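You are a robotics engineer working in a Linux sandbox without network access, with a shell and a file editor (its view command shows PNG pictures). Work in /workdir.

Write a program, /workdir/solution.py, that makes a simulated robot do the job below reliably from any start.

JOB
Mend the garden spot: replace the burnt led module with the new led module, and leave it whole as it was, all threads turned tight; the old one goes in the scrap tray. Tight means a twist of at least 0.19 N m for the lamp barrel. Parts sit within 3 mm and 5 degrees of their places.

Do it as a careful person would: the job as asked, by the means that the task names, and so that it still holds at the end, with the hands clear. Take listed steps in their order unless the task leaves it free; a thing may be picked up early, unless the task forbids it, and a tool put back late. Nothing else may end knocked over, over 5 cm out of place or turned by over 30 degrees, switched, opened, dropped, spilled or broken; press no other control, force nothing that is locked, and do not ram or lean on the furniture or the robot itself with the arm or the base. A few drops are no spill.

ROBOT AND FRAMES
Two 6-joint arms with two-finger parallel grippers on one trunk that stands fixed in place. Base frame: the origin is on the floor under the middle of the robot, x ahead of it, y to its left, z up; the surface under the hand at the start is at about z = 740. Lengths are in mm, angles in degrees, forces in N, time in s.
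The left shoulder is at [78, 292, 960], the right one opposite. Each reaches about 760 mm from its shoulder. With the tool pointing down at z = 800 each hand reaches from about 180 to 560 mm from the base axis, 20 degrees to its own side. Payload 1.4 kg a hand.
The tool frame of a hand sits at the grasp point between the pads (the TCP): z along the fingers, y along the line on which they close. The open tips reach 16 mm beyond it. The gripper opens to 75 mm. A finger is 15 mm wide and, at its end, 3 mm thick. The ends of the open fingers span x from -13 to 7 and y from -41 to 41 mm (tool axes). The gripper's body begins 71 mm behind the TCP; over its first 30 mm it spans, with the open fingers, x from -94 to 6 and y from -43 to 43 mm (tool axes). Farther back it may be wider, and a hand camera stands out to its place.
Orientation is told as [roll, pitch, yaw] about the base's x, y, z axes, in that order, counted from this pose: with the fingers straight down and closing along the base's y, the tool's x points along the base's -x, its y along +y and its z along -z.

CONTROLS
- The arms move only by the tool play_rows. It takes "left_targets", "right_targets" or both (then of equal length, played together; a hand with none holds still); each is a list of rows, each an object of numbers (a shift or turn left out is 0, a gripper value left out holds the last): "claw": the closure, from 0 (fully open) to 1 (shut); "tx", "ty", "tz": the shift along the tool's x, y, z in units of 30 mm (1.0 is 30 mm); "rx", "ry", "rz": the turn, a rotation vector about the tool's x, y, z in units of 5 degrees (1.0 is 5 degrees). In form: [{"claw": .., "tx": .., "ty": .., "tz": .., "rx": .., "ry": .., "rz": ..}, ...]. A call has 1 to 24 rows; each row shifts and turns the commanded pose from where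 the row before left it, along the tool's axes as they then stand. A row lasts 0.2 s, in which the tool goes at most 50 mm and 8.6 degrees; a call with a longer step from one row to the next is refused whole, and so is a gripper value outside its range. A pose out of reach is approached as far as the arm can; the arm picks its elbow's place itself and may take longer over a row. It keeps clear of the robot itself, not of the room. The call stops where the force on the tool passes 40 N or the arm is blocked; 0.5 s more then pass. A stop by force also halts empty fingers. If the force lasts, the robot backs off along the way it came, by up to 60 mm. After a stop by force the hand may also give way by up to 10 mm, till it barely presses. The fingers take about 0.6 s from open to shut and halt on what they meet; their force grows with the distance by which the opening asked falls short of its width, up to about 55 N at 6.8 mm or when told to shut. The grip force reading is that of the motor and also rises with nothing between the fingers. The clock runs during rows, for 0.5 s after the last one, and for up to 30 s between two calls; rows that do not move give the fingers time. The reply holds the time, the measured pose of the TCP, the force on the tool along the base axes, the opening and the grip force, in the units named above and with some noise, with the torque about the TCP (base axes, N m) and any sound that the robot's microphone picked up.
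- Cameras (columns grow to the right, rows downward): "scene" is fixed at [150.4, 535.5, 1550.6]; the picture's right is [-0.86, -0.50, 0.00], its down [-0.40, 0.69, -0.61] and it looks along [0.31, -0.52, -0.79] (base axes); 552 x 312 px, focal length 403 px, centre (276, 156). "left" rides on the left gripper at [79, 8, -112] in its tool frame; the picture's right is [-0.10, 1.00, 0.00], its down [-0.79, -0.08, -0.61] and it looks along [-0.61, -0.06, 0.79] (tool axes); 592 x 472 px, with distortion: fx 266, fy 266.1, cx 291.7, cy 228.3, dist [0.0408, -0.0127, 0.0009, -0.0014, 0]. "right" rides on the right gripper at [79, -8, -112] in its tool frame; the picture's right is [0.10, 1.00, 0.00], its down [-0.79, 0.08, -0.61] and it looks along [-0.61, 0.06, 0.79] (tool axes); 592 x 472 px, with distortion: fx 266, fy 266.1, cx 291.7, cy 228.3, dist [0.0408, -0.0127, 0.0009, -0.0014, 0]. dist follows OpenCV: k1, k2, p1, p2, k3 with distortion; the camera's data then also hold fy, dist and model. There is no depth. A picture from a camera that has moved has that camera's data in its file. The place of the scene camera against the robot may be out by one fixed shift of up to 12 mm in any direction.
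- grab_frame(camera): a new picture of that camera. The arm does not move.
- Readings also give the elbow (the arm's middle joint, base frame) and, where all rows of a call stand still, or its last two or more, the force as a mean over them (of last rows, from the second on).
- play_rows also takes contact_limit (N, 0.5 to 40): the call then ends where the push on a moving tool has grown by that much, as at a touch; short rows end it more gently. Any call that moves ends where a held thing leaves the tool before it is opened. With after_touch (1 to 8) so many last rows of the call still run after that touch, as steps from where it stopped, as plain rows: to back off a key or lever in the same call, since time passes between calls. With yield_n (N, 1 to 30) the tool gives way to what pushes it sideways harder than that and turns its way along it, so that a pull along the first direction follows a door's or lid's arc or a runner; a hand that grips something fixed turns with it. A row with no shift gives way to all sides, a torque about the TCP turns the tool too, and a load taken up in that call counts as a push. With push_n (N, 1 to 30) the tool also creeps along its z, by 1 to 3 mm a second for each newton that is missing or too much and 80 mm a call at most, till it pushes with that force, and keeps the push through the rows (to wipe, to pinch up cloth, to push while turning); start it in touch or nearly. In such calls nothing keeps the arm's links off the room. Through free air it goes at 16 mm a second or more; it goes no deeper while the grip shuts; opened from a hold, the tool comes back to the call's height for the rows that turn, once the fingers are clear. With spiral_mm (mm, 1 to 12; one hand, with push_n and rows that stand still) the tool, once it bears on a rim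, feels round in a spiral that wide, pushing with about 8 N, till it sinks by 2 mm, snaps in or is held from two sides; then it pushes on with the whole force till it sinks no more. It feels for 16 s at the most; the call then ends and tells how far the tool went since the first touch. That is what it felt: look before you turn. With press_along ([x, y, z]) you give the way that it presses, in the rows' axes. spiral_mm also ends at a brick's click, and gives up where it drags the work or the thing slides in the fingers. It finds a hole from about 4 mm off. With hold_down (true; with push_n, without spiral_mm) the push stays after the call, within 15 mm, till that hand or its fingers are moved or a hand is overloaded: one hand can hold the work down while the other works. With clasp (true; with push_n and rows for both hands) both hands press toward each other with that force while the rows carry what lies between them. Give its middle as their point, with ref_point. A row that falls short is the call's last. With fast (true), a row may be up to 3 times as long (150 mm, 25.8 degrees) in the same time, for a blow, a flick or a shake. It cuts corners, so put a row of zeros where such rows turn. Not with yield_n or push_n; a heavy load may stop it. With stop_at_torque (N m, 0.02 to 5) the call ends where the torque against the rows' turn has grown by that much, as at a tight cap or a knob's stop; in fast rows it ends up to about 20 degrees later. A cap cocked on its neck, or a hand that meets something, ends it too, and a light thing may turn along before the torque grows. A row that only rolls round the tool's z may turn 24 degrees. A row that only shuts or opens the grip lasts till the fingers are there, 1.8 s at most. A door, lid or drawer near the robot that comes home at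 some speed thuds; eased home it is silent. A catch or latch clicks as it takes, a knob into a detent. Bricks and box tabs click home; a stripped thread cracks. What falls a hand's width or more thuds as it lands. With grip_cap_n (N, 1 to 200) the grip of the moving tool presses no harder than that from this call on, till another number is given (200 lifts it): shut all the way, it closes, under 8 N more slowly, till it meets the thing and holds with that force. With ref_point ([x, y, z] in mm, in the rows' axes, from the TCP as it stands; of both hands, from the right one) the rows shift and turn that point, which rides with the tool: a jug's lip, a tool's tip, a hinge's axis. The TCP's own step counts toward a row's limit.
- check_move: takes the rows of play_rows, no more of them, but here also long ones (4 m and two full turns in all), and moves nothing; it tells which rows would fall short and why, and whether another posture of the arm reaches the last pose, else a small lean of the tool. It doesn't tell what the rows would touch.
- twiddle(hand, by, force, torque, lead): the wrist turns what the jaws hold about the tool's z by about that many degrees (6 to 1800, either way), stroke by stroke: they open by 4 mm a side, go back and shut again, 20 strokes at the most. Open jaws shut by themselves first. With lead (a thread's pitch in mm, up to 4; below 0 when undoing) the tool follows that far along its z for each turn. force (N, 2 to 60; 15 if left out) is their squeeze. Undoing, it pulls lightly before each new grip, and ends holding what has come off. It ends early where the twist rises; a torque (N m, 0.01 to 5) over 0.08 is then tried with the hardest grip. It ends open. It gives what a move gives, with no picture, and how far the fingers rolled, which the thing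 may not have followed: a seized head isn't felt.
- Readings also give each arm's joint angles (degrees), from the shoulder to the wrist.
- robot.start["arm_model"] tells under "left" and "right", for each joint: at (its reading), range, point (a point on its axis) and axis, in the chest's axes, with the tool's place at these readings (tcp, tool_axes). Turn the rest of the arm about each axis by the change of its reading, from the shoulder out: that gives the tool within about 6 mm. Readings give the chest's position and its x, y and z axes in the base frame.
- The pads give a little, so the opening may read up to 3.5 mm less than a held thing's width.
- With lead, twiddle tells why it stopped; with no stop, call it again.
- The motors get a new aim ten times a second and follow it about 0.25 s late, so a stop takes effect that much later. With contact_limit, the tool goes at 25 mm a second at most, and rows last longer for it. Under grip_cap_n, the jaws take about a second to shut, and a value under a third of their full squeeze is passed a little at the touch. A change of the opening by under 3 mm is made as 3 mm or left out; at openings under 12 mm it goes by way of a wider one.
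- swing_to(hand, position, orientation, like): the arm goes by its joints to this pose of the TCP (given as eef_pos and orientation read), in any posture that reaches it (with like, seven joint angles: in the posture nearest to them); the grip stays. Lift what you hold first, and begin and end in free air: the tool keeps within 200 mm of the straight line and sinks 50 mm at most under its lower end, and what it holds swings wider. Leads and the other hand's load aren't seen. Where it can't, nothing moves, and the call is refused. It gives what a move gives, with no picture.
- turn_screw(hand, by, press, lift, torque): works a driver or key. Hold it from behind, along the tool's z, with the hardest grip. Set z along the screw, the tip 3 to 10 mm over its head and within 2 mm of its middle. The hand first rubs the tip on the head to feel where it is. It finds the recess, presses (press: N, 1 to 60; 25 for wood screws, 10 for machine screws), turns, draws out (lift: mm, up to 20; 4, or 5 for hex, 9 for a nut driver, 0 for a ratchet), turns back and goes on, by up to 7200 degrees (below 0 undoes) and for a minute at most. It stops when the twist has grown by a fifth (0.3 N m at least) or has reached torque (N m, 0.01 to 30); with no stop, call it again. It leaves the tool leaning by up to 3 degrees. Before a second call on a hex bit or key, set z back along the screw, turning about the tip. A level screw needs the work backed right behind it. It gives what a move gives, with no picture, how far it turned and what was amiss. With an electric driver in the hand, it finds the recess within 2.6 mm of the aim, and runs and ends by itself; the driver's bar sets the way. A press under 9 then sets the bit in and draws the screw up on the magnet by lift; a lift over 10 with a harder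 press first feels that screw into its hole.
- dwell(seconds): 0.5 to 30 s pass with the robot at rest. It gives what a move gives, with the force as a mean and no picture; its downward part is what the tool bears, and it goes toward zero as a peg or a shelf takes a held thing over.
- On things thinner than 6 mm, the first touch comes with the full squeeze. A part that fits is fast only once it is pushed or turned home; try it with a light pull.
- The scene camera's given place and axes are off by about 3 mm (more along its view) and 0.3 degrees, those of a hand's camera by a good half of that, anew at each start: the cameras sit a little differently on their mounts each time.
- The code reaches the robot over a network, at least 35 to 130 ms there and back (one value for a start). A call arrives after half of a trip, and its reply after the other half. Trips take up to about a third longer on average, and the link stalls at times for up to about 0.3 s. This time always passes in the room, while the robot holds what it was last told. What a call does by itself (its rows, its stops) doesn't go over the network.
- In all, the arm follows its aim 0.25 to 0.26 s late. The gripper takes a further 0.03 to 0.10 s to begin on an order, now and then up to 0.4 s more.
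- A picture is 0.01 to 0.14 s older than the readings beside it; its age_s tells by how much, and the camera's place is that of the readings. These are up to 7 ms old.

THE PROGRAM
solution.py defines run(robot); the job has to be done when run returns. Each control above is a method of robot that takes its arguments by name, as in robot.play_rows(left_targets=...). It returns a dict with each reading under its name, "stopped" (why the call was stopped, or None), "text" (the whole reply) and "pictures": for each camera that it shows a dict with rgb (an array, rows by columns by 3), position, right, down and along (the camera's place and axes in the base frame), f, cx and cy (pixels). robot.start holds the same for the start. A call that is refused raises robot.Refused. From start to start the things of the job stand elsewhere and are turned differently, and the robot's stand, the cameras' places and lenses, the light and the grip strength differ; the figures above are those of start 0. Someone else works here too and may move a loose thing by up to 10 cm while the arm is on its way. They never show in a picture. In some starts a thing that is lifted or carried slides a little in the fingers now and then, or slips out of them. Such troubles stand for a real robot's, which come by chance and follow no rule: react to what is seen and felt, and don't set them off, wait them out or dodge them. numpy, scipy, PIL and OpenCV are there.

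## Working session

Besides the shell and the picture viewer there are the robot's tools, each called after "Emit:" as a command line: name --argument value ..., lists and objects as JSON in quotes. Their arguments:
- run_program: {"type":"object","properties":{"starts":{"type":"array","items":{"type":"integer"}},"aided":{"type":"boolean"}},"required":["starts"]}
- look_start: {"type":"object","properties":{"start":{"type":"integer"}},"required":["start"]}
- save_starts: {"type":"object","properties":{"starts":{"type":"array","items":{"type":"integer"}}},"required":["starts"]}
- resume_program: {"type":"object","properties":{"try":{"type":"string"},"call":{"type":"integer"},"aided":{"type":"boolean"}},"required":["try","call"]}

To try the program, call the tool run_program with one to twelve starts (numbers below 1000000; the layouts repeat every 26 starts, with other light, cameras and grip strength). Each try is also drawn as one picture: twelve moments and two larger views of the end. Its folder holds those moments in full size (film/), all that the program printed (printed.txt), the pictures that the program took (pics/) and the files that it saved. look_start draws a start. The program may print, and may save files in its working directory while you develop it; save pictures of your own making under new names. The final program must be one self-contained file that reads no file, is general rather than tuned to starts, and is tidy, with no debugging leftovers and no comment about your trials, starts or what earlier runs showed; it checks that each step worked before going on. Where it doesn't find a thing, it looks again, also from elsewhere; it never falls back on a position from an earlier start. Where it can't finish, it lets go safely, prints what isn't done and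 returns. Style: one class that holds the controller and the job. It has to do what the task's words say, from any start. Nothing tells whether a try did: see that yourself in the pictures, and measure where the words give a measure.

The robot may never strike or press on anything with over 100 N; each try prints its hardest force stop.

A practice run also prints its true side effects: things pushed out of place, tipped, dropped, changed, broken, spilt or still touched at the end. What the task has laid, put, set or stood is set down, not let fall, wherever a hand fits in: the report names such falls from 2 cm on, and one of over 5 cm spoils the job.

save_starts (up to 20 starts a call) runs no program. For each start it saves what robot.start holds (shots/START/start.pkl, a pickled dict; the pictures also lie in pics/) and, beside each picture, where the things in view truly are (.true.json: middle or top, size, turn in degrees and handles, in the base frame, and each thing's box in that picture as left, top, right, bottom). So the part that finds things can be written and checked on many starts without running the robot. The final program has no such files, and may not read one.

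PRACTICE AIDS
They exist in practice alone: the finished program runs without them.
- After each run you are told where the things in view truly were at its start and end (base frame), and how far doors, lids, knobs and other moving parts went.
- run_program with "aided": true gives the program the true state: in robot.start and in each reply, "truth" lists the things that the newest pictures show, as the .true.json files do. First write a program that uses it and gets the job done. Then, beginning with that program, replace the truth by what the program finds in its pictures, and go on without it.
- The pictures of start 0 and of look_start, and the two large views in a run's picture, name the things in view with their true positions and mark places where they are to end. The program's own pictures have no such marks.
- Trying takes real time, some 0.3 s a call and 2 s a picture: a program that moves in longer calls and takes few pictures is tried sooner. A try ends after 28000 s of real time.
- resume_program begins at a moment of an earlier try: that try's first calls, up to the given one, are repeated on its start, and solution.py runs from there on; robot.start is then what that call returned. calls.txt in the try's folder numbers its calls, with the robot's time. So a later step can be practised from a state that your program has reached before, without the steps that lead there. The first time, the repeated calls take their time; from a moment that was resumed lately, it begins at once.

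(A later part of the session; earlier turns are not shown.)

```bash
cd /workdir/dev; wc -l vision.py control.py; cat vision.py
```

```text
  361 vision.py
  884 control.py
 1245 total
"""Mends the garden spot: barrel off, optics off, led swapped, optics on, barrel on and tight.

The optics (reflector, lens and louvre) are moved as one stack, or in pieces if it comes apart. The hand
cameras fit edge models of the parts, and the clamped lamp base is the reference against which each arm
is calibrated. Lengths are in mm; heights of parts count from their feet.
"""
import cv2
import numpy as np
from numpy.linalg import inv, norm
from scipy.ndimage import gaussian_filter1d
from scipy.optimize import least_squares
from scipy.spatial import ConvexHull

TABLE = 740.0
UP = np.array([0.0, 0.0, 1.0])
FINGERS_DOWN = np.diag([-1.0, 1.0, -1.0, 1.0])


# ---------------------------------------------------------------- geometry

def pose(position=(0, 0, 0), turn=(0, 0, 0)):
    """Homogeneous transform from a position and a rotation vector in degrees."""
    result = np.eye(4)
    result[:3, :3] = cv2.Rodrigues(np.radians(turn))[0]
    result[:3, 3] = position
    return result


def turn_of(matrix):
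    return np.degrees(cv2.Rodrigues(np.array(matrix, float))[0].ravel())


def frame(position, axes):
    """Homogeneous transform from a position and three axes."""
    return pose(position, turn_of(np.transpose(axes)))


def difference(to, start):
    """Shift and turn, along the outer axes, that lead from one pose to another."""
    return np.r_[to[:3, 3] - start[:3, 3], turn_of(to[:3, :3] @ start[:3, :3].T)]


def displaced(start, change, pivot=None):
    """The pose after a shift and a turn about a pivot (else its origin), along the outer axes."""
    pivot = start[:3, 3] if pivot is None else pivot
    return pose(pivot + change[:3], change[3:]) @ pose(-pivot) @ start


def raised(start, by):
    return pose(by * UP) @ start


def turned(start, degrees, pivot):
    return displaced(start, np.array([0, 0, 0, 0, 0, degrees]), pivot)


def apply(transform, points):
    return points @ transform[:3, :3].T + transform[:3, 3]


def unit(vectors):
    return vectors / np.maximum(norm(vectors, axis=-1, keepdims=True), 1e-12)


# ---------------------------------------------------------------- what things look like

COLOURS = {
    'ground': [(35, 75, 58), (170, 170, 158)], 'mat': [(35, 75, 58)], 'hand': [(55, 55, 53)],
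    'floor': [(35, 75, 58), (170, 145, 50), (150, 45, 38)],
    'steel': [(125, 125, 120)], 'screw': [(145, 145, 140)], 'clamp': [(150, 122, 38)],
    'fins': [(45, 46, 45)], 'thread': [(150, 150, 148)], 'seat': [(100, 100, 93)],
    'ring': [(175, 167, 137)], 'socket': [(70, 70, 66)], 'copper rim': [(115, 75, 45)], 'copper': [(80, 60, 28)],
    'black': [(22, 23, 22)], 'reflector': [(165, 165, 152)], 'lens': [(100, 130, 142)],
    'louvre': [(25, 25, 24), (45, 45, 43), (58, 58, 55)],
    'scorched': [(90, 68, 48)], 'white': [(170, 170, 162), (95, 95, 90)], 'soot': [(50, 30, 12)],
    'phosphor': [(170, 145, 30), (95, 80, 12)]}
MUTE_BRIGHTNESS = np.eye(3) - 0.2


def cylinder(radius, low, high, top, side=None, x=0.0, y=0.0):
    return np.array([x, y, radius]), low, high, top, side or top


def block(half_width, ends, low, high, top, side):
    near, far = sorted(ends)
    corners = [[half_width, near], [half_width, far], [-half_width, far], [-half_width, near]]
    return np.array(corners), low, high, top, side


def lifted(shape, by):
    return [(section, low + by, high + by, *looks) for section, low, high, *looks in shape]


def splits(name):
    """The ways in which a stack can come apart, each as its lower and its upper part."""
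    return [(name[:k], name[k + 1:]) for k, letter in enumerate(name) if letter == '+']


BASE = [block(49.6, (-74.75, 74.75), 0, 11.9, 'steel', 'ground'), cylinder(29.8, 11.9, 50.3, 'fins'),
        cylinder(22.1, 50.3, 60.3, 'seat', 'thread'), cylinder(17.4, 60.3, 63.2, 'ring'),
        cylinder(15.2, 63.1, 63.25, 'socket'),
        *[block(21.05, (30.5 * s, 57.5 * s), 11.9, 30.3, 'clamp', 'clamp') for s in (-1, 1)],
        *[block(12, (74.75 * s, 97 * s), 0, 4, 'steel', 'ground') for s in (-1, 1)],
        *[cylinder(3.5, 30.3, 33.7, 'screw', x=x, y=y) for x in (-11, 11) for y in (-46.2, 46.2)]]
REFLECTOR = [cylinder(21.45, 0, 37, 'reflector')]
LENS = [cylinder(21.45, 5.5, 14.5, 'lens'), cylinder(17.5, 0, 20.5, 'lens')]
LOUVRE = [cylinder(21.45, 0, 12, 'louvre')]
OPTICS = 'reflector+lens+louvre'
SHAPES = {
    'barrel': [cylinder(26.8, 0, 40, 'copper'), cylinder(27.3, 40, 68.5, 'copper'),
               cylinder(26.7, 68, 70, 'copper rim'), cylinder(18.3, 69.9, 70.05, 'black')],
    'reflector': REFLECTOR, 'lens': LENS, 'louvre': LOUVRE,
    'reflector+lens': REFLECTOR + lifted(LENS, 31.5), 'lens+louvre': LENS + lifted(LOUVRE, 14.5),
    OPTICS: REFLECTOR + lifted(LENS, 31.5) + lifted(LOUVRE, 46),
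    'burnt led': [cylinder(14, 2.6, 11.4, 'scorched'), cylinder(9.1, 13.7, 13.9, 'white'),
                  cylinder(7, 13.8, 13.95, 'soot')],
    'new led': [cylinder(14.15, 2.6, 11.5, 'white'), cylinder(9, 13.6, 13.8, 'white'),
                cylinder(7.05, 13.7, 13.85, 'phosphor')]}
WHOLE_LAMP = BASE + lifted(SHAPES['barrel'], 52)
CAMERA_HULL = ConvexHull([(x, y, z) for x in (0, 105) for y in (-32, 32) for z in (-150, -88)]).equations
FINGER_OUTLINE = np.array([[-34.8, 0, -25], [-19.2, 0, 0], [-5.6, 0, 16], [6, 0, 16],
                           [6, 2.7, 16], [6, 7.6, -10.8], [6, 17.7, -35]], float)


def hand_hulls(gap):
    """Plane equations of convex pieces that enclose the hand, in the tool frame."""
    inner = gap / 2
    pieces = [[(x, s * (inner + y), z) for x, y, z in
               [(7, -0.5, 16), (-7, -0.5, 17), (7, 4, 15), (7, 0, -70), (-72, 0, -70), (7, 28, -62),
                (-60, 20, -70)]] for s in (-1, 1)]
    pieces.append([(x, y, z) for x in (-90, 9) for y in (-70, 70) for z in (-170, -62)])
    return [ConvexHull(np.array(piece, float)).equations for piece in pieces]


# ---------------------------------------------------------------- ray casting

def project(view, points):
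    """Pixels of points given in the base frame."""
    seen = apply(inv(view['camera']), points)
    x, y = np.moveaxis(seen[..., :2] / np.maximum(seen[..., 2:], 1), -1, 0)
    k1, k2, p1, p2, k3 = view['dist']
    r = np.minimum(x * x + y * y, 3)
    gain = 1 + r * (k1 + r * (k2 + r * k3))
    return np.stack([view['f'] * (x * gain + 2 * p1 * x * y + p2 * (r + 2 * x * x)) + view['cx'],
                     view['fy'] * (y * gain + p1 * (r + 2 * y * y) + 2 * p2 * x * y) + view['cy']], -1)


def in_picture(view, pixels):
    return ((pixels > 5) & (pixels < np.array(view['rgb'].shape[1::-1]) - 6)).all(-1)


def sample(image, pixels):
    pixels = pixels.astype(np.float32)
    return cv2.remap(image, pixels[..., 0], pixels[..., 1], cv2.INTER_LINEAR,
                     borderMode=cv2.BORDER_REPLICATE)


def hit_planes(origin, rays, planes):
    """Where rays enter and leave the space behind all planes."""
    slope = rays @ planes[:, :3].T
    reach = -(planes @ np.r_[origin, 1]) / np.where(abs(slope) < 1e-9, 1e-9, slope)
    entering = slope <= -1e-9
    return np.where(entering, reach, -np.inf).max(1), np.where(entering, np.inf, reach).min(1)


def hit_prism(origin, rays, section, low, high):
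    """Where rays meet an upright prism, and whether they do so on one of its ends."""
    end_in, end_out = hit_planes(origin, rays, np.array([[0, 0, 1, -high], [0, 0, -1, low]]))
    if section.ndim == 1:
        offset = origin[:2] - section[:2]
        a, b = (rays[:, :2] ** 2).sum(1) + 1e-12, rays[:, :2] @ offset
        square = b * b - a * (offset @ offset - section[2] ** 2)
        root = np.sqrt(np.maximum(square, 0))
        side_in, side_out = np.where(square > 0, (-b - root) / a, np.inf), (root - b) / a
    else:
        normals = (np.roll(section, -1, 0) - section)[:, ::-1] * [1, -1]
        planes = np.c_[normals, np.zeros(len(section)), -(normals * section).sum(1)]
        side_in, side_out = hit_planes(origin, rays, planes)
    depth = np.maximum(end_in, side_in)
    return np.where((depth < np.minimum(end_out, side_out)) & (depth > 0), depth, np.inf), end_in > side_in


def cast(view, scene, rays, ground):
    """Depth, running number of the prism, and material at which each ray ends."""
    eye = view['camera'][:3, 3]
    depth, owner = np.full(len(rays), np.inf), np.full(len(rays), -1)
    material = np.full(len(rays), ground, object)
    prisms = [(place, prism) for place, shape in scene for prism in shape]
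    for number, (place, (section, low, high, top, side)) in enumerate(prisms):
        reach, on_end = hit_prism(apply(inv(place), eye), rays @ place[:3, :3], section, low, high)
        nearer = reach < depth
        depth[nearer], owner[nearer] = reach[nearer], number
        material[nearer & on_end], material[nearer & ~on_end] = top, side
    for planes in view['hulls']:
        enter, leave = hit_planes(eye, rays, planes)
        nearer = (enter > 0) & (enter < np.minimum(leave, depth))
        depth[nearer], owner[nearer], material[nearer] = enter[nearer], -1, 'hand'
    return depth, owner, material


def along_line(corners, step):
    """Points and tangents spread over a polyline, leaving out its corners."""
    rows = [[*(a + share * (b - a)), *unit(b - a)] for a, b in zip(corners, corners[1:])
            for share in np.linspace(0, 1, max(1, int(norm(b - a) / step)) + 2)[1:-1]]
    return np.array(rows)


def contour(prism, eye, step):
    """Points and tangents on those edges of a prism that may show from the eye."""
    section, low, high = prism[:3]
    if section.ndim == 1:
        angles = np.linspace(0, 2 * np.pi, max(12, int(2 * np.pi * section[2] / step)), endpoint=False)
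        cos, sin, zero = np.cos(angles), np.sin(angles), 0 * angles
        loop = np.c_[section[0] + section[2] * cos, section[1] + section[2] * sin, zero, -sin, cos, zero]
        away = eye[:2] - section[:2]
        angles = np.arctan2(away[1], away[0]) + np.array([-1, 1]) * np.arccos(min(1, section[2] / norm(away)))
        posts = section[:2] + section[2] * np.c_[np.cos(angles), np.sin(angles)]
    else:
        loop, posts = along_line(np.pad(section[[0, 1, 2, 3, 0]], [(0, 0), (0, 1)]), step), section
    edges = [loop + [0, 0, z, 0, 0, 0] for z in ([high, low] if high - low > 1 else [high])]
    if high - low > 2 * step:
        edges += [along_line(np.array([[*post, low], [*post, high]]), step) for post in posts]
    return np.vstack(edges)


def contrast(first, second):
    """The changes of log colour that may be met when crossing from one material to another."""
    steps = [np.log(np.add(b, 12) / np.add(a, 12)) for a in COLOURS[first] for b in COLOURS[second]]
    return np.resize(np.array(steps) @ MUTE_BRIGHTNESS, (6, 3))


def visible_edges(view, scene, ground):
    """Points, tangents and contrasts of the edges that the first body of a scene shows."""
    place, shape = scene[0]
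    eye = view['camera'][:3, 3]
    step = norm(eye - place[:3, 3]) / 80
    pieces = [contour(prism, apply(inv(place), eye), step) for prism in shape]
    prism_of = np.repeat(np.arange(len(shape)), [len(piece) for piece in pieces])
    points, tangents = np.hsplit(np.vstack(pieces), 2)
    rays = apply(place, points) - eye
    pixel = unit(np.cross(rays, tangents @ place[:3, :3].T)) * norm(rays, axis=1)[:, None] / view['f']
    fan = np.vstack([rays + k * pixel for k in (0, -0.3, 0.3, -2.2, 2.2)])
    depth, owner, material = (result.reshape(5, -1) for result in cast(view, scene, fan, ground))
    keep = ((depth[0] > 1 - 1 / norm(rays, axis=1)) & (owner[1:3] == prism_of).any(0)
            & (material[1] != material[2]) & (material[1:3] == material[3:5]).all(0))
    pairs = list(zip(material[1, keep], material[2, keep]))
    table = {pair: contrast(*pair) for pair in set(pairs)}
    return points[keep], tangents[keep], np.array([table[pair] for pair in pairs]).reshape(-1, 6, 3)


def finger_edges(gap):
    """Points, tangents and contrasts of the fingers' outlines, in the tool frame."""
    outline = FINGER_OUTLINE + [0, gap / 2, 0]
    edges = np.vstack([along_line(outline, 1.5), along_line(outline[::-1] * [1, -1, 1], 1.5)])
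    contrasts = np.array([contrast(other, 'hand')[0] for other in ('mat', 'steel', 'clamp')])
    return edges[:, :3], edges[:, 3:], np.tile(contrasts, (len(edges), 1, 1))


# ---------------------------------------------------------------- fitting models to pictures

def likeness(changes, contrasts):
    """How well measured changes of log colour (edge, sample, rgb) match the expected ones."""
    along = np.einsum('nsc,nkc->nsk', changes, unit(contrasts))
    full = np.take_along_axis(norm(contrasts, axis=2), along.argmax(2), 1)
    size = along.max(2)
    aligned = size / np.maximum(norm(changes, axis=2), 1e-6)
    return np.clip(size / (0.6 * full + 0.02), 0, 1.2) * np.clip((aligned - 0.45) / 0.35, 0, 1)


def edge_normals(view, place, points, tangents):
    """Pixels of edge points and the directions, in the picture, in which contrasts are counted."""
    world = apply(place, points)
    pixels = project(view, world)
    along = unit(project(view, world + 0.1 * tangents @ place[:3, :3].T) - pixels)
    return pixels, along[:, ::-1] * [-1, 1]


def colour_steps(view, pixels, normals, contrasts, reach):
    """Offsets along the normals at which the colour steps as expected, and their scores."""
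    offsets = np.arange(-reach - 4, reach + 4.01, 0.5)
    lines = pixels[:, None] + offsets[:, None] * normals[:, None]
    along = (normals[:, ::-1] * [1, -1])[:, None]
    profile = np.mean([sample(view['rgb'], lines + k * along) for k in (-1.3, 0, 1.3)], 0)
    slope = 2 * gaussian_filter1d(profile, 1.8, axis=1, order=1)
    level = gaussian_filter1d(profile, 3, axis=1) + 12
    score = likeness(3.5 * (slope / level) @ MUTE_BRIGHTNESS, contrasts)[:, 1:-1]
    strength = norm(slope @ MUTE_BRIGHTNESS, axis=2)
    before, here, after = strength[:, :-2], strength[:, 1:-1], strength[:, 2:]
    peak = (here >= before) & (here > after) & (abs(offsets[1:-1]) <= reach) & (score > 0.2)
    exact = offsets[1:-1] + 0.25 * (before - after) / np.minimum(before - 2 * here + after, -1e-9)
    return np.where(peak, exact, 0), np.where(peak, score, 0)


def fit(view, edges_at, guess, spread, reaches, pivot=None):
    """Moves a model onto the picture's edges, held to the guess by the spread (mm and degrees).

    Returns the pose, the number of edge points that agree and their share of the visible ones.
    """
    prior = np.diag(1 / np.square(spread))
    change = np.zeros(6)
    for reach in reaches:
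        place = displaced(guess, change, pivot)
        points, tangents, contrasts = edges_at(place)
        pixels, normals = edge_normals(view, place, points, tangents)
        shown = in_picture(view, pixels)
        if shown.sum() < 15:
            return guess, 0, 0.0
        points, contrasts, pixels, normals = points[shown], contrasts[shown], pixels[shown], normals[shown]
        offsets, scores = colour_steps(view, pixels, normals, contrasts, reach)
        nudged = [project(view, apply(displaced(guess, change + small, pivot), points))
                  for small in 0.01 * np.eye(6)]
        jacobian = 100 * ((np.array(nudged) - pixels) * normals).sum(2).T
        step = np.zeros(6)
        for width in np.geomspace(reach / 2, max(0.6, reach / 8), 8):
            support = scores * np.exp(-0.5 * ((offsets - (jacobian @ step)[:, None]) / width) ** 2)
            target, support = offsets[np.arange(len(points)), support.argmax(1)], support.max(1)
            weighted = jacobian.T * support / (support + 0.15) / (1 + width) ** 2
            step = np.linalg.solve(weighted @ jacobian + prior, weighted @ target - prior @ change)
        change += step
    agree = (support > 0.05) & (abs(target - jacobian @ step) < 1.2)
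    return displaced(guess, change, pivot), int(agree.sum()), float(agree.mean())


def fit_shape(view, shape, guess, spread, reaches, others=(), ground='ground', pivot=None):
    return fit(view, lambda place: visible_edges(view, [(place, shape), *others], ground),
               guess, spread, reaches, pivot)


def scan(view, shape, centre, radius, ground='ground', count=5):
    """The likeliest places of an upright round shape on the level through a centre."""
    eye = view['camera'][:3, 3]
    height = eye[2] - centre[2]
    model = pose([eye[0] + 0.7 * height, eye[1], centre[2]])
    points, tangents, contrasts = visible_edges(dict(view, hulls=[]), [(model, shape)], ground)
    sideways = unit(np.cross(apply(model, points) - eye, tangents)) * height / 100
    steps = np.arange(-radius, radius + 1, height / 90)
    places = (centre + np.stack(np.meshgrid(steps, steps, [0]), -1)).reshape(-1, 3)
    places = places[in_picture(view, project(view, places))][:32000]
    if not len(places):
        return []
    ahead = unit((places - eye) * [1, 1, 0])
    axes = np.stack([ahead, np.cross(UP, ahead), np.broadcast_to(UP, ahead.shape)], 1)
    image = np.log(cv2.GaussianBlur(view['rgb'], (0, 0), 1) + 12) @ MUTE_BRIGHTNESS.astype(np.float32)
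    first, second = (sample(image, project(view, np.einsum('nk,pkc->npc', points + s * sideways, axes) + places))
                     for s in (-1, 1))
    score = likeness(second - first, contrasts).mean(0)
    best = []
    for _ in range(count):
        best.append(places[score.argmax()])
        score[norm(places - best[-1], axis=1) < 20] = -1
    return best


def plan_view(view, points):
    """Which of a grid of points look green, red and yellow."""
    pixels = project(view, points)
    red, green, blue = np.moveaxis(sample(cv2.GaussianBlur(view['rgb'], (0, 0), 1), pixels) + 5, -1, 0)
    shown = in_picture(view, pixels)
    return {'green': shown & (green > 1.22 * red) & (green > blue),
            'red': shown & (red > 1.9 * green) & (green < 1.4 * blue),
            'yellow': shown & (green > 1.9 * blue) & (red > green) & (red < 1.5 * green)}
```

```bash
cd /workdir/dev; sed -n 1,420p control.py
```

```text
# ---------------------------------------------------------------- arm kinematics

JOINTS = [0, 1, 3, 4, 5, 6]
FINGERTIP = 16.0
OPEN = 75.0
ROOM_TO_SPARE = np.array([[4, 4, 55, 5, 5, 6], [-4, -4, -8, -5, -5, -6]])
ROOM_TO_PLAN = np.array([[4, 4, 34, 5, 5, 6], [-4, -4, -8, -5, -5, -6]])
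ROOM_TO_MOVE = np.array([[2, 2, 26, 2, 2, 2], [-2, -2, -2, -2, -2, -2]])


def arm_chain(model, chest):
    """Axes, points, ranges and tool pose of an arm at its listed angles, in the base frame."""
    chain = {key: np.array(model[key], float)[JOINTS] for key in ('at', 'range', 'point', 'axis')}
    return dict(chain, point=apply(chest, chain['point']), axis=unit(chain['axis']) @ chest[:3, :3].T,
                tool=chest @ frame(model['tcp'], model['tool_axes']))


def forward(chain, angles):
    """The tool's pose at these joint angles, and its Jacobian."""
    moved, axes, points = np.eye(4), [], []
    for axis, point, angle in zip(chain['axis'], chain['point'], angles - chain['at']):
        axes.append(moved[:3, :3] @ axis)
        points.append(apply(moved, point))
        moved = moved @ pose(point, axis * angle) @ pose(-point)
    tool = moved @ chain['tool']
    return tool, np.hstack([np.radians(np.cross(axes, tool[:3, 3] - points)), axes]).T


def inverse(chain, goal, angles, low=-360, high=360):
    """Joint angles within limits, near the given ones, that bring the tool closest to a pose."""
    angles = np.clip(angles, low, high)
    for _ in range(40):
        tool, jacobian = forward(chain, angles)
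        for _ in range(3):
            step = np.linalg.solve(jacobian.T @ jacobian + 1e-3 * np.eye(6), jacobian.T @ difference(goal, tool))
            blocked = ((angles <= low) & (step < 0)) | ((angles >= high) & (step > 0))
            jacobian[:, blocked] = 0
            if not blocked.any():
                break
        angles = np.clip(angles + step / max(1, abs(step).max() / 15), low, high)
        if abs(step).max() < 1e-3:
            break
    return angles


def oriented(position, roll, pitch, yaw):
    """A tool pose from a position and an orientation as the robot tells them."""
    return pose(position, [0, 0, yaw]) @ pose(turn=[0, pitch, 0]) @ pose(turn=[roll, 0, 0]) @ FINGERS_DOWN


def heading_of(place):
    """How far a tool or a part is turned about the vertical."""
    return np.degrees(np.arctan2(-place[0, 1], place[1, 1]))


def fingertips_at(point, heading, lean):
    """The tool pose with the fingertips at a point, leaning outward about the closing line."""
    return oriented(point, 0, -lean, heading) @ pose([-lean / 8, 0, -FINGERTIP])


def line(start, end, step, turn=6):
    """Poses that lead from one to another in steps of at most so many mm and degrees."""
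    change = difference(end, start)
    count = int(max(norm(change[:3]) / step, norm(change[3:]) / turn)) + 1
    return [displaced(start, change * (k + 1) / count) for k in range(count)]


def rim_points(scene):
    """Points on the upper rims of everything in a scene."""
    return np.vstack([apply(place, contour((section, high, high), np.full(3, 1e3), 10)[:, :3])
                      for place, shape in scene for section, _, high, _, _ in shape])


def clearance(tool, gap, obstacles):
    """How far the hand, at a pose, stays from the nearest of some points."""
    points = apply(inv(tool), obstacles)
    return min((points @ planes[:, :3].T + planes[:, 3]).max(1).min() for planes in hand_hulls(gap) + [CAMERA_HULL])


# ---------------------------------------------------------------- the job

THREAD_END, THREAD_TURN, PITCH = 52.0, 1080, 1.5
TIGHT = 0.5
TWIST_SQUEEZE = 30
# seat and mouth: how high over the table a part's foot is when it sits on the lamp and when it enters.
PARTS = {
    'barrel': dict(width=54, height=70, grip_at=34, squeeze=50, seat=56, mouth=118, within=2.5),
    OPTICS: dict(width=43, height=58, grip_at=12, squeeze=30, seat=60, mouth=64, within=2.5),
    'reflector+lens': dict(width=43, height=52, grip_at=12, squeeze=30, seat=60, mouth=64, within=2.5),
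    'reflector': dict(width=43, height=37, grip_at=12, squeeze=30, seat=60, mouth=64, within=2.5),
    'lens+louvre': dict(width=43, height=27, grip_at=9, squeeze=30, seat=91.5, mouth=97, within=1.8),
    'lens': dict(width=43, height=21, grip_at=9, squeeze=30, seat=91.5, mouth=97, within=1.8),
    'louvre': dict(width=43, height=12, grip_at=4, squeeze=30, seat=106, mouth=111.5, within=1.8),
    'burnt led': dict(width=28, height=14, grip_at=9.3, squeeze=25, seat=60, mouth=64, within=1.8),
    'new led': dict(width=28, height=14, grip_at=9.3, squeeze=25, seat=60, mouth=64, within=1.8)}
CLEAR = 30
TRAY_FLOOR, LAMP_PLATE = 4.0, 12.0
REST = {'left': (270, 330, 980), 'right': (270, -330, 980)}
CELL = 4
GRID = np.stack(np.meshgrid(np.arange(140, 760, CELL), np.arange(-560, 580, CELL), [TABLE], indexing='ij'),
                -1)[:, :, 0]


class LampMender:
    """Controls both arms and does the job."""

    def __init__(self, robot):
        start = robot.start
        chest = frame(start['chest position'], start['chest axes'])
        self.robot, self.reading = robot, start
        self.chain = {hand: arm_chain(start['arm_model'][hand], chest) for hand in REST}
        self.command = {hand: self.read_pose(hand) for hand in REST}
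        self.aim = dict(self.command)
        self.target = {hand: self.angles(hand) for hand in REST}
        self.trim = {hand: np.zeros(6) for hand in REST}
        self.errors = {hand: np.zeros(9) for hand in REST}
        self.leftover = {hand: np.eye(4) for hand in REST}
        self.sightings = {hand: [] for hand in REST}
        self.mount = {}
        for hand in REST:
            picture = start['pictures'][hand]
            camera = frame(picture['position'], [picture[key] for key in ('right', 'down', 'along')])
            self.mount[hand] = inv(self.read_pose(hand)) @ camera
        self.lamp = self.tray = None
        self.places = {}
        self.held = {}
        self.lost = {}
        self.seated = []
        self.lean = 0
        self.screwed = THREAD_TURN
        self.free = np.zeros(GRID.shape[:2], bool)

    # ------------------------------------------------------------ where the hands are

    def read_pose(self, hand):
        return oriented(self.reading[hand + '_eef_pos'], *self.reading[hand + '_orientation'])

    def angles(self, hand):
        rough = np.array(self.reading[hand + '_joint angles'])[JOINTS]
        return inverse(self.chain[hand], self.read_pose(hand), rough)

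    def gap(self, hand):
        return self.reading[hand + '_finger_gap']

    def modelled(self, hand, angles, errors):
        """The true tool pose, given the errors of six joints and of the arm's place."""
        return pose(errors[6:]) @ forward(self.chain[hand], angles + errors[:6])[0]

    def tool(self, hand):
        return self.modelled(hand, self.angles(hand), self.errors[hand]) @ self.leftover[hand]

    def angles_for(self, hand, goal, near, room):
        """The joint readings for a true pose, kept so far off the low and the high ends of their ranges."""
        errors = self.errors[hand]
        low, high = self.chain[hand]['range'].T + room + errors[:6]
        goal = pose(-errors[6:]) @ goal @ inv(self.leftover[hand])
        return inverse(self.chain[hand], goal, near + errors[:6], low, high) - errors[:6]

    def learn(self, hand, tool):
        """Refits the arm's errors to all tool poses that the camera has measured."""
        angles = self.angles(hand)
        self.sightings[hand].append((angles, tool))

        def misfit(errors):
            misses = [difference(self.modelled(hand, read, errors), seen) / np.repeat([0.6, 0.2], 3)
                      for read, seen in self.sightings[hand]]
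            return np.concatenate([errors / [4, 1, 1, 4, 3, 4, 30, 30, 10], *misses])

        self.errors[hand] = least_squares(misfit, self.errors[hand], method='lm', xtol=1e-4).x
        self.leftover[hand] = inv(self.modelled(hand, angles, self.errors[hand])) @ tool

    def bearing(self, hand, point):
        """The heading from the arm's first joint to a point."""
        away = point[:2] - self.chain[hand]['point'][0, :2]
        return np.degrees(np.arctan2(away[1], away[0]))

    def reaches(self, hand, goals, room=ROOM_TO_PLAN):
        """Whether the arm reaches these poses in turn, with some room at every joint's ends."""
        angles = self.chain[hand]['at']
        for goal in goals:
            angles = self.angles_for(hand, goal, angles, room)
            if norm(difference(self.modelled(hand, angles, self.errors[hand]) @ self.leftover[hand], goal)) > 0.1:
                return False
        return True

    def on_lamp(self, height):
        return self.lamp[:3, 3] + height * UP

    def scene(self, without=None):
        """The lamp base and the parts, each with its pose."""
        places = dict(self.places, **{name: self.tool(hand) @ hold for hand, (name, hold) in self.held.items()})
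        return [(self.lamp, BASE)] + [(place, SHAPES[name]) for name, place in places.items() if name != without]

    # ------------------------------------------------------------ moving

    def play(self, hand, aims, claw=None, **options):
        """Plays one row for each commanded pose; tells whether they all ran."""
        way = [self.command[hand], *aims]
        steps = [difference(inv(a) @ b, np.eye(4)) / np.repeat([30, 5], 3) for a, b in zip(way, aims)]
        rows = [dict(zip(('tx', 'ty', 'tz', 'rx', 'ry', 'rz'), step.round(6).tolist())) for step in steps]
        if claw is not None:
            rows[0] = {'claw': claw}
        self.reading = self.robot.play_rows(**{hand + '_targets': rows}, **options)
        self.command[hand] = aims[-1]
        text, reached = self.reading['text'], self.read_pose(hand)
        if not (self.reading['stopped'] or 'out of reach' in text or 'push_n' in options):
            return True
        if "on the row's line" in text:
            fine = [point for a, b in zip(way, aims) for point in line(a, b, 0.2)]
            self.command[hand] = min(fine, key=lambda point: norm(difference(point, reached)))
        else:
            self.command[hand], self.trim[hand] = reached, np.zeros(6)
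        self.aim[hand], self.target[hand] = self.tool(hand), self.angles(hand)
        return False

    def follow(self, hand, goals, **options):
        """Takes the tool through true poses, as far as the joints allow; tells whether it got through."""
        chain, aims = self.chain[hand], [self.command[hand]]
        for goal in goals:
            self.aim[hand], self.target[hand] = goal, self.angles_for(hand, goal, self.target[hand], ROOM_TO_MOVE)
            angles = np.clip(self.target[hand] + self.trim[hand], *(chain['range'].T + [[0.5], [-0.5]]))
            aims += line(aims[-1], forward(chain, angles)[0], 45, 8.4)
        return all(self.play(hand, aims[k:k + 24], **options) for k in range(1, len(aims), 24))

    def move(self, hand, *goals, step=20, **options):
        corners = [self.aim[hand], *goals]
        return self.follow(hand, [p for a, b in zip(corners, goals) for p in line(a, b, step)], **options)

    def retrim(self, hand, gain=0.6):
        """Offsets the command by a share of what the soft joints lag behind their target."""
        self.trim[hand] = np.clip(self.trim[hand] + gain * (self.target[hand] - self.angles(hand)), -3, 3)

    def close_to(self, hand, goal, within):
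        miss = difference(self.tool(hand), goal)
        return max(norm(miss[:3]), norm(miss[3:])) < within

    def settle(self, hand, goal, within=1.0, tries=6):
        """Trims the command until the tool is close enough to a pose."""
        for _ in range(tries):
            if self.close_to(hand, goal, within):
                break
            self.retrim(hand, 0.5)
            self.follow(hand, [goal, goal])

    def glide(self, hand, goal, heights):
        """Goes slowly to heights over a pose in turn, trimming out the joints' lag on the way."""
        for height in heights:
            stop = raised(goal, height)
            self.retrim(hand)
            if not self.move(hand, stop, stop, step=5):
                break

    def travel(self, hand, goal):
        """Goes to a pose over all things near the way, and no higher than that takes."""
        start = self.tool(hand)
        name, hold = self.held.get(hand, (None, pose([0, 0, FINGERTIP])))
        obstacles = rim_points(self.scene(without=name))
        way = np.array([(p @ hold)[:3, 3] for p in line(start, goal, 15)])
        near = norm(obstacles[:, None, :2] - way[:, :2], axis=2).min(1) < 75
        height = max([TABLE + PARTS['barrel']['height'] + 12, *obstacles[near, 2] + (CLEAR if name else 12)])
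        ends = [raised(end, max(0, height - (end @ hold)[2, 3])) for end in (start, goal)]
        self.trim[hand] = 0.5 * self.trim[hand]
        if not self.move(hand, ends[0], ends[0], ends[1], ends[1], goal, goal):
            if name:
                self.see_held(hand)
            raise RuntimeError('the hand was stopped on its way')

    def set_gap(self, hand, gap):
        self.play(hand, [self.command[hand]], 1 - gap / OPEN)

    def squeeze(self, hand, name, force):
        self.play(hand, [self.command[hand]] * 2, 1.0, grip_cap_n=force)
        if not self.grips(hand, name):
            self.set_gap(hand, self.opening(name))
            self.lose(hand, name, self.tool(hand)[:3, 3])
            raise RuntimeError(f'the fingers missed the {name}')

    def grips(self, hand, name):
        return -4 < self.gap(hand) - PARTS[name]['width'] < 1.5

    def rest(self, hand):
        start = self.tool(hand)
        self.move(hand, raised(start, max(0, TABLE + 160 - start[2, 3])), fingertips_at(REST[hand], 0, 15), step=35)

    # ------------------------------------------------------------ seeing

    def snapshot(self, hand):
        self.reading = self.robot.dwell(seconds=0.6)
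        picture = self.robot.grab_frame(camera=hand)['pictures'][hand]
        return self.posed(hand, dict(picture, rgb=picture['rgb'].astype(np.float32)))

    def posed(self, hand, view):
        """The view with the camera and the hand placed by what is known now."""
        tool = self.tool(hand)
        return dict(view, camera=tool @ self.mount[hand],
                    hulls=[planes @ inv(tool) for planes in hand_hulls(self.gap(hand))])

    def adopt(self, hand, seen_lamp):
        """Corrects the arm's model so that the lamp is seen where it stands."""
        self.learn(hand, self.lamp @ inv(seen_lamp) @ self.tool(hand))

    def look(self, hand, doubt=1):
        """A new view; if it shows enough of the lamp base, the arm's model is corrected by it."""
        view = self.snapshot(hand)
        tool = self.tool(hand)[:3, 3]
        seen, count, share = fit_shape(view, BASE, self.lamp, doubt * np.repeat([6, 2], 3), (10 * doubt, 5, 3),
                                       self.scene()[1:], pivot=tool)
        view['located'] = count > 80 and share > 0.7 and norm(tool - self.lamp[:3, 3]) < 280
        if view['located']:
            self.adopt(hand, seen)
        view = self.posed(hand, view)
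        colours = plan_view(view, GRID)
        self.free = (self.free | colours['green']) & ~(colours['red'] | colours['yellow'])
        return view

    def calibrate_mount(self, hand, view):
        """Places the camera on the hand by the outlines of the fingers."""
        view = dict(view, camera=self.mount[hand])
        fingers, _, share = fit(view, lambda _: finger_edges(self.gap(hand)), np.eye(4),
                                np.repeat([4, 0.01], 3), (20, 10, 5, 3, 3))
        if share > 0.65:
            self.mount[hand] = inv(fingers) @ self.mount[hand]
        return share > 0.65

    def spot_lamp(self, view):
        """Searches a view for the lamp with its barrel on."""
        best = None, 80, 0
        for place in scan(view, SHAPES['barrel'], np.array([430, 20, TABLE + THREAD_END]), 300):
            barrel, _, share = fit_shape(view, SHAPES['barrel'], pose(place), [15, 15, 15, 4, 4, 1], (8, 4, 3))
            for yaw in range(-80, 90, 20) if share > 0.5 else ():
                found = fit_shape(view, WHOLE_LAMP, barrel @ pose([0, 0, -THREAD_END], [0, 0, yaw]),
                                  [15, 15, 15, 4, 4, 15], (16, 8, 4, 3))
                if found[1] > best[1] and found[2] > 0.7:
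                    best = found
        return best[0]

    def find_lamp(self, hand):
        """Looks for the lamp from one place after another and ties the hand to it."""
        side = 1 if hand == 'left' else -1
        mounted = False
        for x, y, heading in [(280, 140, 20), (270, 60, 30), (330, 200, 45), (230, 120, 0), (350, 100, 10)]:
            self.move(hand, fingertips_at([x, side * y, 985], -side * heading, 5), step=35)
            view = self.snapshot(hand)
            mounted = mounted or self.calibrate_mount(hand, view)
            seen = self.spot_lamp(self.posed(hand, view))
            if seen is not None and mounted:
                if self.lamp is None:
                    self.lamp = pose([*seen[:2, 3], TABLE], [0, 0, turn_of(seen[:3, :3])[2]])
                    self.places = {name: raised(self.lamp, PARTS[name]['seat']) for name in ('burnt led', OPTICS)}
                    self.places['barrel'] = raised(self.lamp, THREAD_END)
                alike = seen[:3, 0] @ self.lamp[:3, 0] > 0
                self.adopt(hand, seen if alike else seen @ pose(turn=[0, 0, 180]))
                return
        raise RuntimeError('the lamp was not found')

    def calibrate_arm(self, hand):
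        """Looks at the lamp in several postures, to learn the errors of the joints."""
        bearing = self.bearing(hand, self.on_lamp(0))
        back = -apply(pose(turn=[0, 0, bearing]), np.array([1.0, 0, 0]))
        for away, height, swing, least in [(90, 190, 0, 10), (50, 160, 40, 0), (50, 160, -40, 0), (25, 145, 0, 20)]:
            goals = (fingertips_at(self.on_lamp(height) + away * back, bearing + swing, lean)
                     for lean in range(least, 41, 5))
            goal = next((goal for goal in goals if self.reaches(hand, [goal])), None)
            if goal is not None:
                self.move(hand, goal, step=30)
                self.look(hand, doubt=2)
        if len(self.sightings[hand]) < 3:
            raise RuntimeError('the lamp was lost from sight')

    def measure(self, view, name, guesses, doubt, reaches=(10, 5, 3), pieces=()):
        """What the view shows near some guesses, a part or one of its pieces, and its pose; else None twice.

        The doubt tells how far off the guesses may be: sideways, in height and in tilt.
        """
        spread = np.r_[np.repeat(doubt, [2, 1, 2]), 0.01]
        ground = 'floor' if 'led' in name else 'ground'
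        fits = [(kind, *fit_shape(view, SHAPES[kind], guess @ pose((PARTS[kind]['seat'] - PARTS[name]['seat']) * UP),
                                  spread, reaches, self.scene(without=name), ground))
                for kind in (name, *pieces) for guess in guesses]
        kind, place, count, share = max(fits, key=lambda found: found[2] * found[3] ** 2)
        return (kind, place) if count >= 18 and share > 0.6 else (None, None)

    def search(self, view, name, around):
        """Yields what the view shows of a part, or of its lower pieces, at one likely place after another."""
        pieces = [lower for lower, _ in splits(name)]
        yield self.measure(view, name, [pose(around)], (10, 2, 1), pieces=pieces)
        if name in self.lost:
            yield self.measure(view, name, [raised(self.lamp, PARTS[name]['seat'])], (4, 4, 6), pieces=pieces)
        for level in (TRAY_FLOOR / 2, LAMP_PLATE) if name in self.lost else (TRAY_FLOOR / 2,):
            for kind in (name, *pieces):
                for centre in scan(view, SHAPES[kind], np.r_[around[:2], TABLE + level], 200,
                                   'floor' if 'led' in name else 'ground'):
                    yield self.measure(view, name, [pose(centre)], (10, 2, 1), (6, 4, 3), pieces)

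    def views(self, hand, around, height):
        """Views of a place on the table, first from close by and then from other sides."""
        for above, swing, shift in [(height, 0, (0, 0)), (190, 0, (0, 0)), (190, 40, (0, 0)), (190, -40, (0, 0)),
                                    (190, 0, (0, 110)), (190, 0, (0, -110)), (190, 0, (-110, 0))]:
            point = np.r_[around[:2] + shift, TABLE]
            heading = self.bearing(hand, point) + swing
            back = -apply(pose(turn=[0, 0, heading]), np.array([1.0, 0, 0]))
            goals = (fingertips_at(point + away * back + above * UP, heading, lean)
                     for lean, away in [(0, 15), (10, 30), (20, 50), (25, 90), (25, 150)])
            goal = next((goal for goal in goals if self.reaches(hand, [goal])), None)
            if goal is not None:
                self.travel(hand, goal)
                yield self.look(hand)

    def lose(self, hand, name, around):
        """Notes that a hand has to look for a part near a place."""
        self.places.pop(name, None)
        self.lost[name] = hand, np.r_[around[:2], TABLE]

    def locate(self, hand, name, around):
        """Looks for a part near a place."""
        views = self.views(hand, around, max(110, around[2] - TABLE + PARTS[name]['height'] + 40))
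        kind, place = next((found for view in views for found in self.search(view, name, around) if found[0]),
                           (None, None))
```

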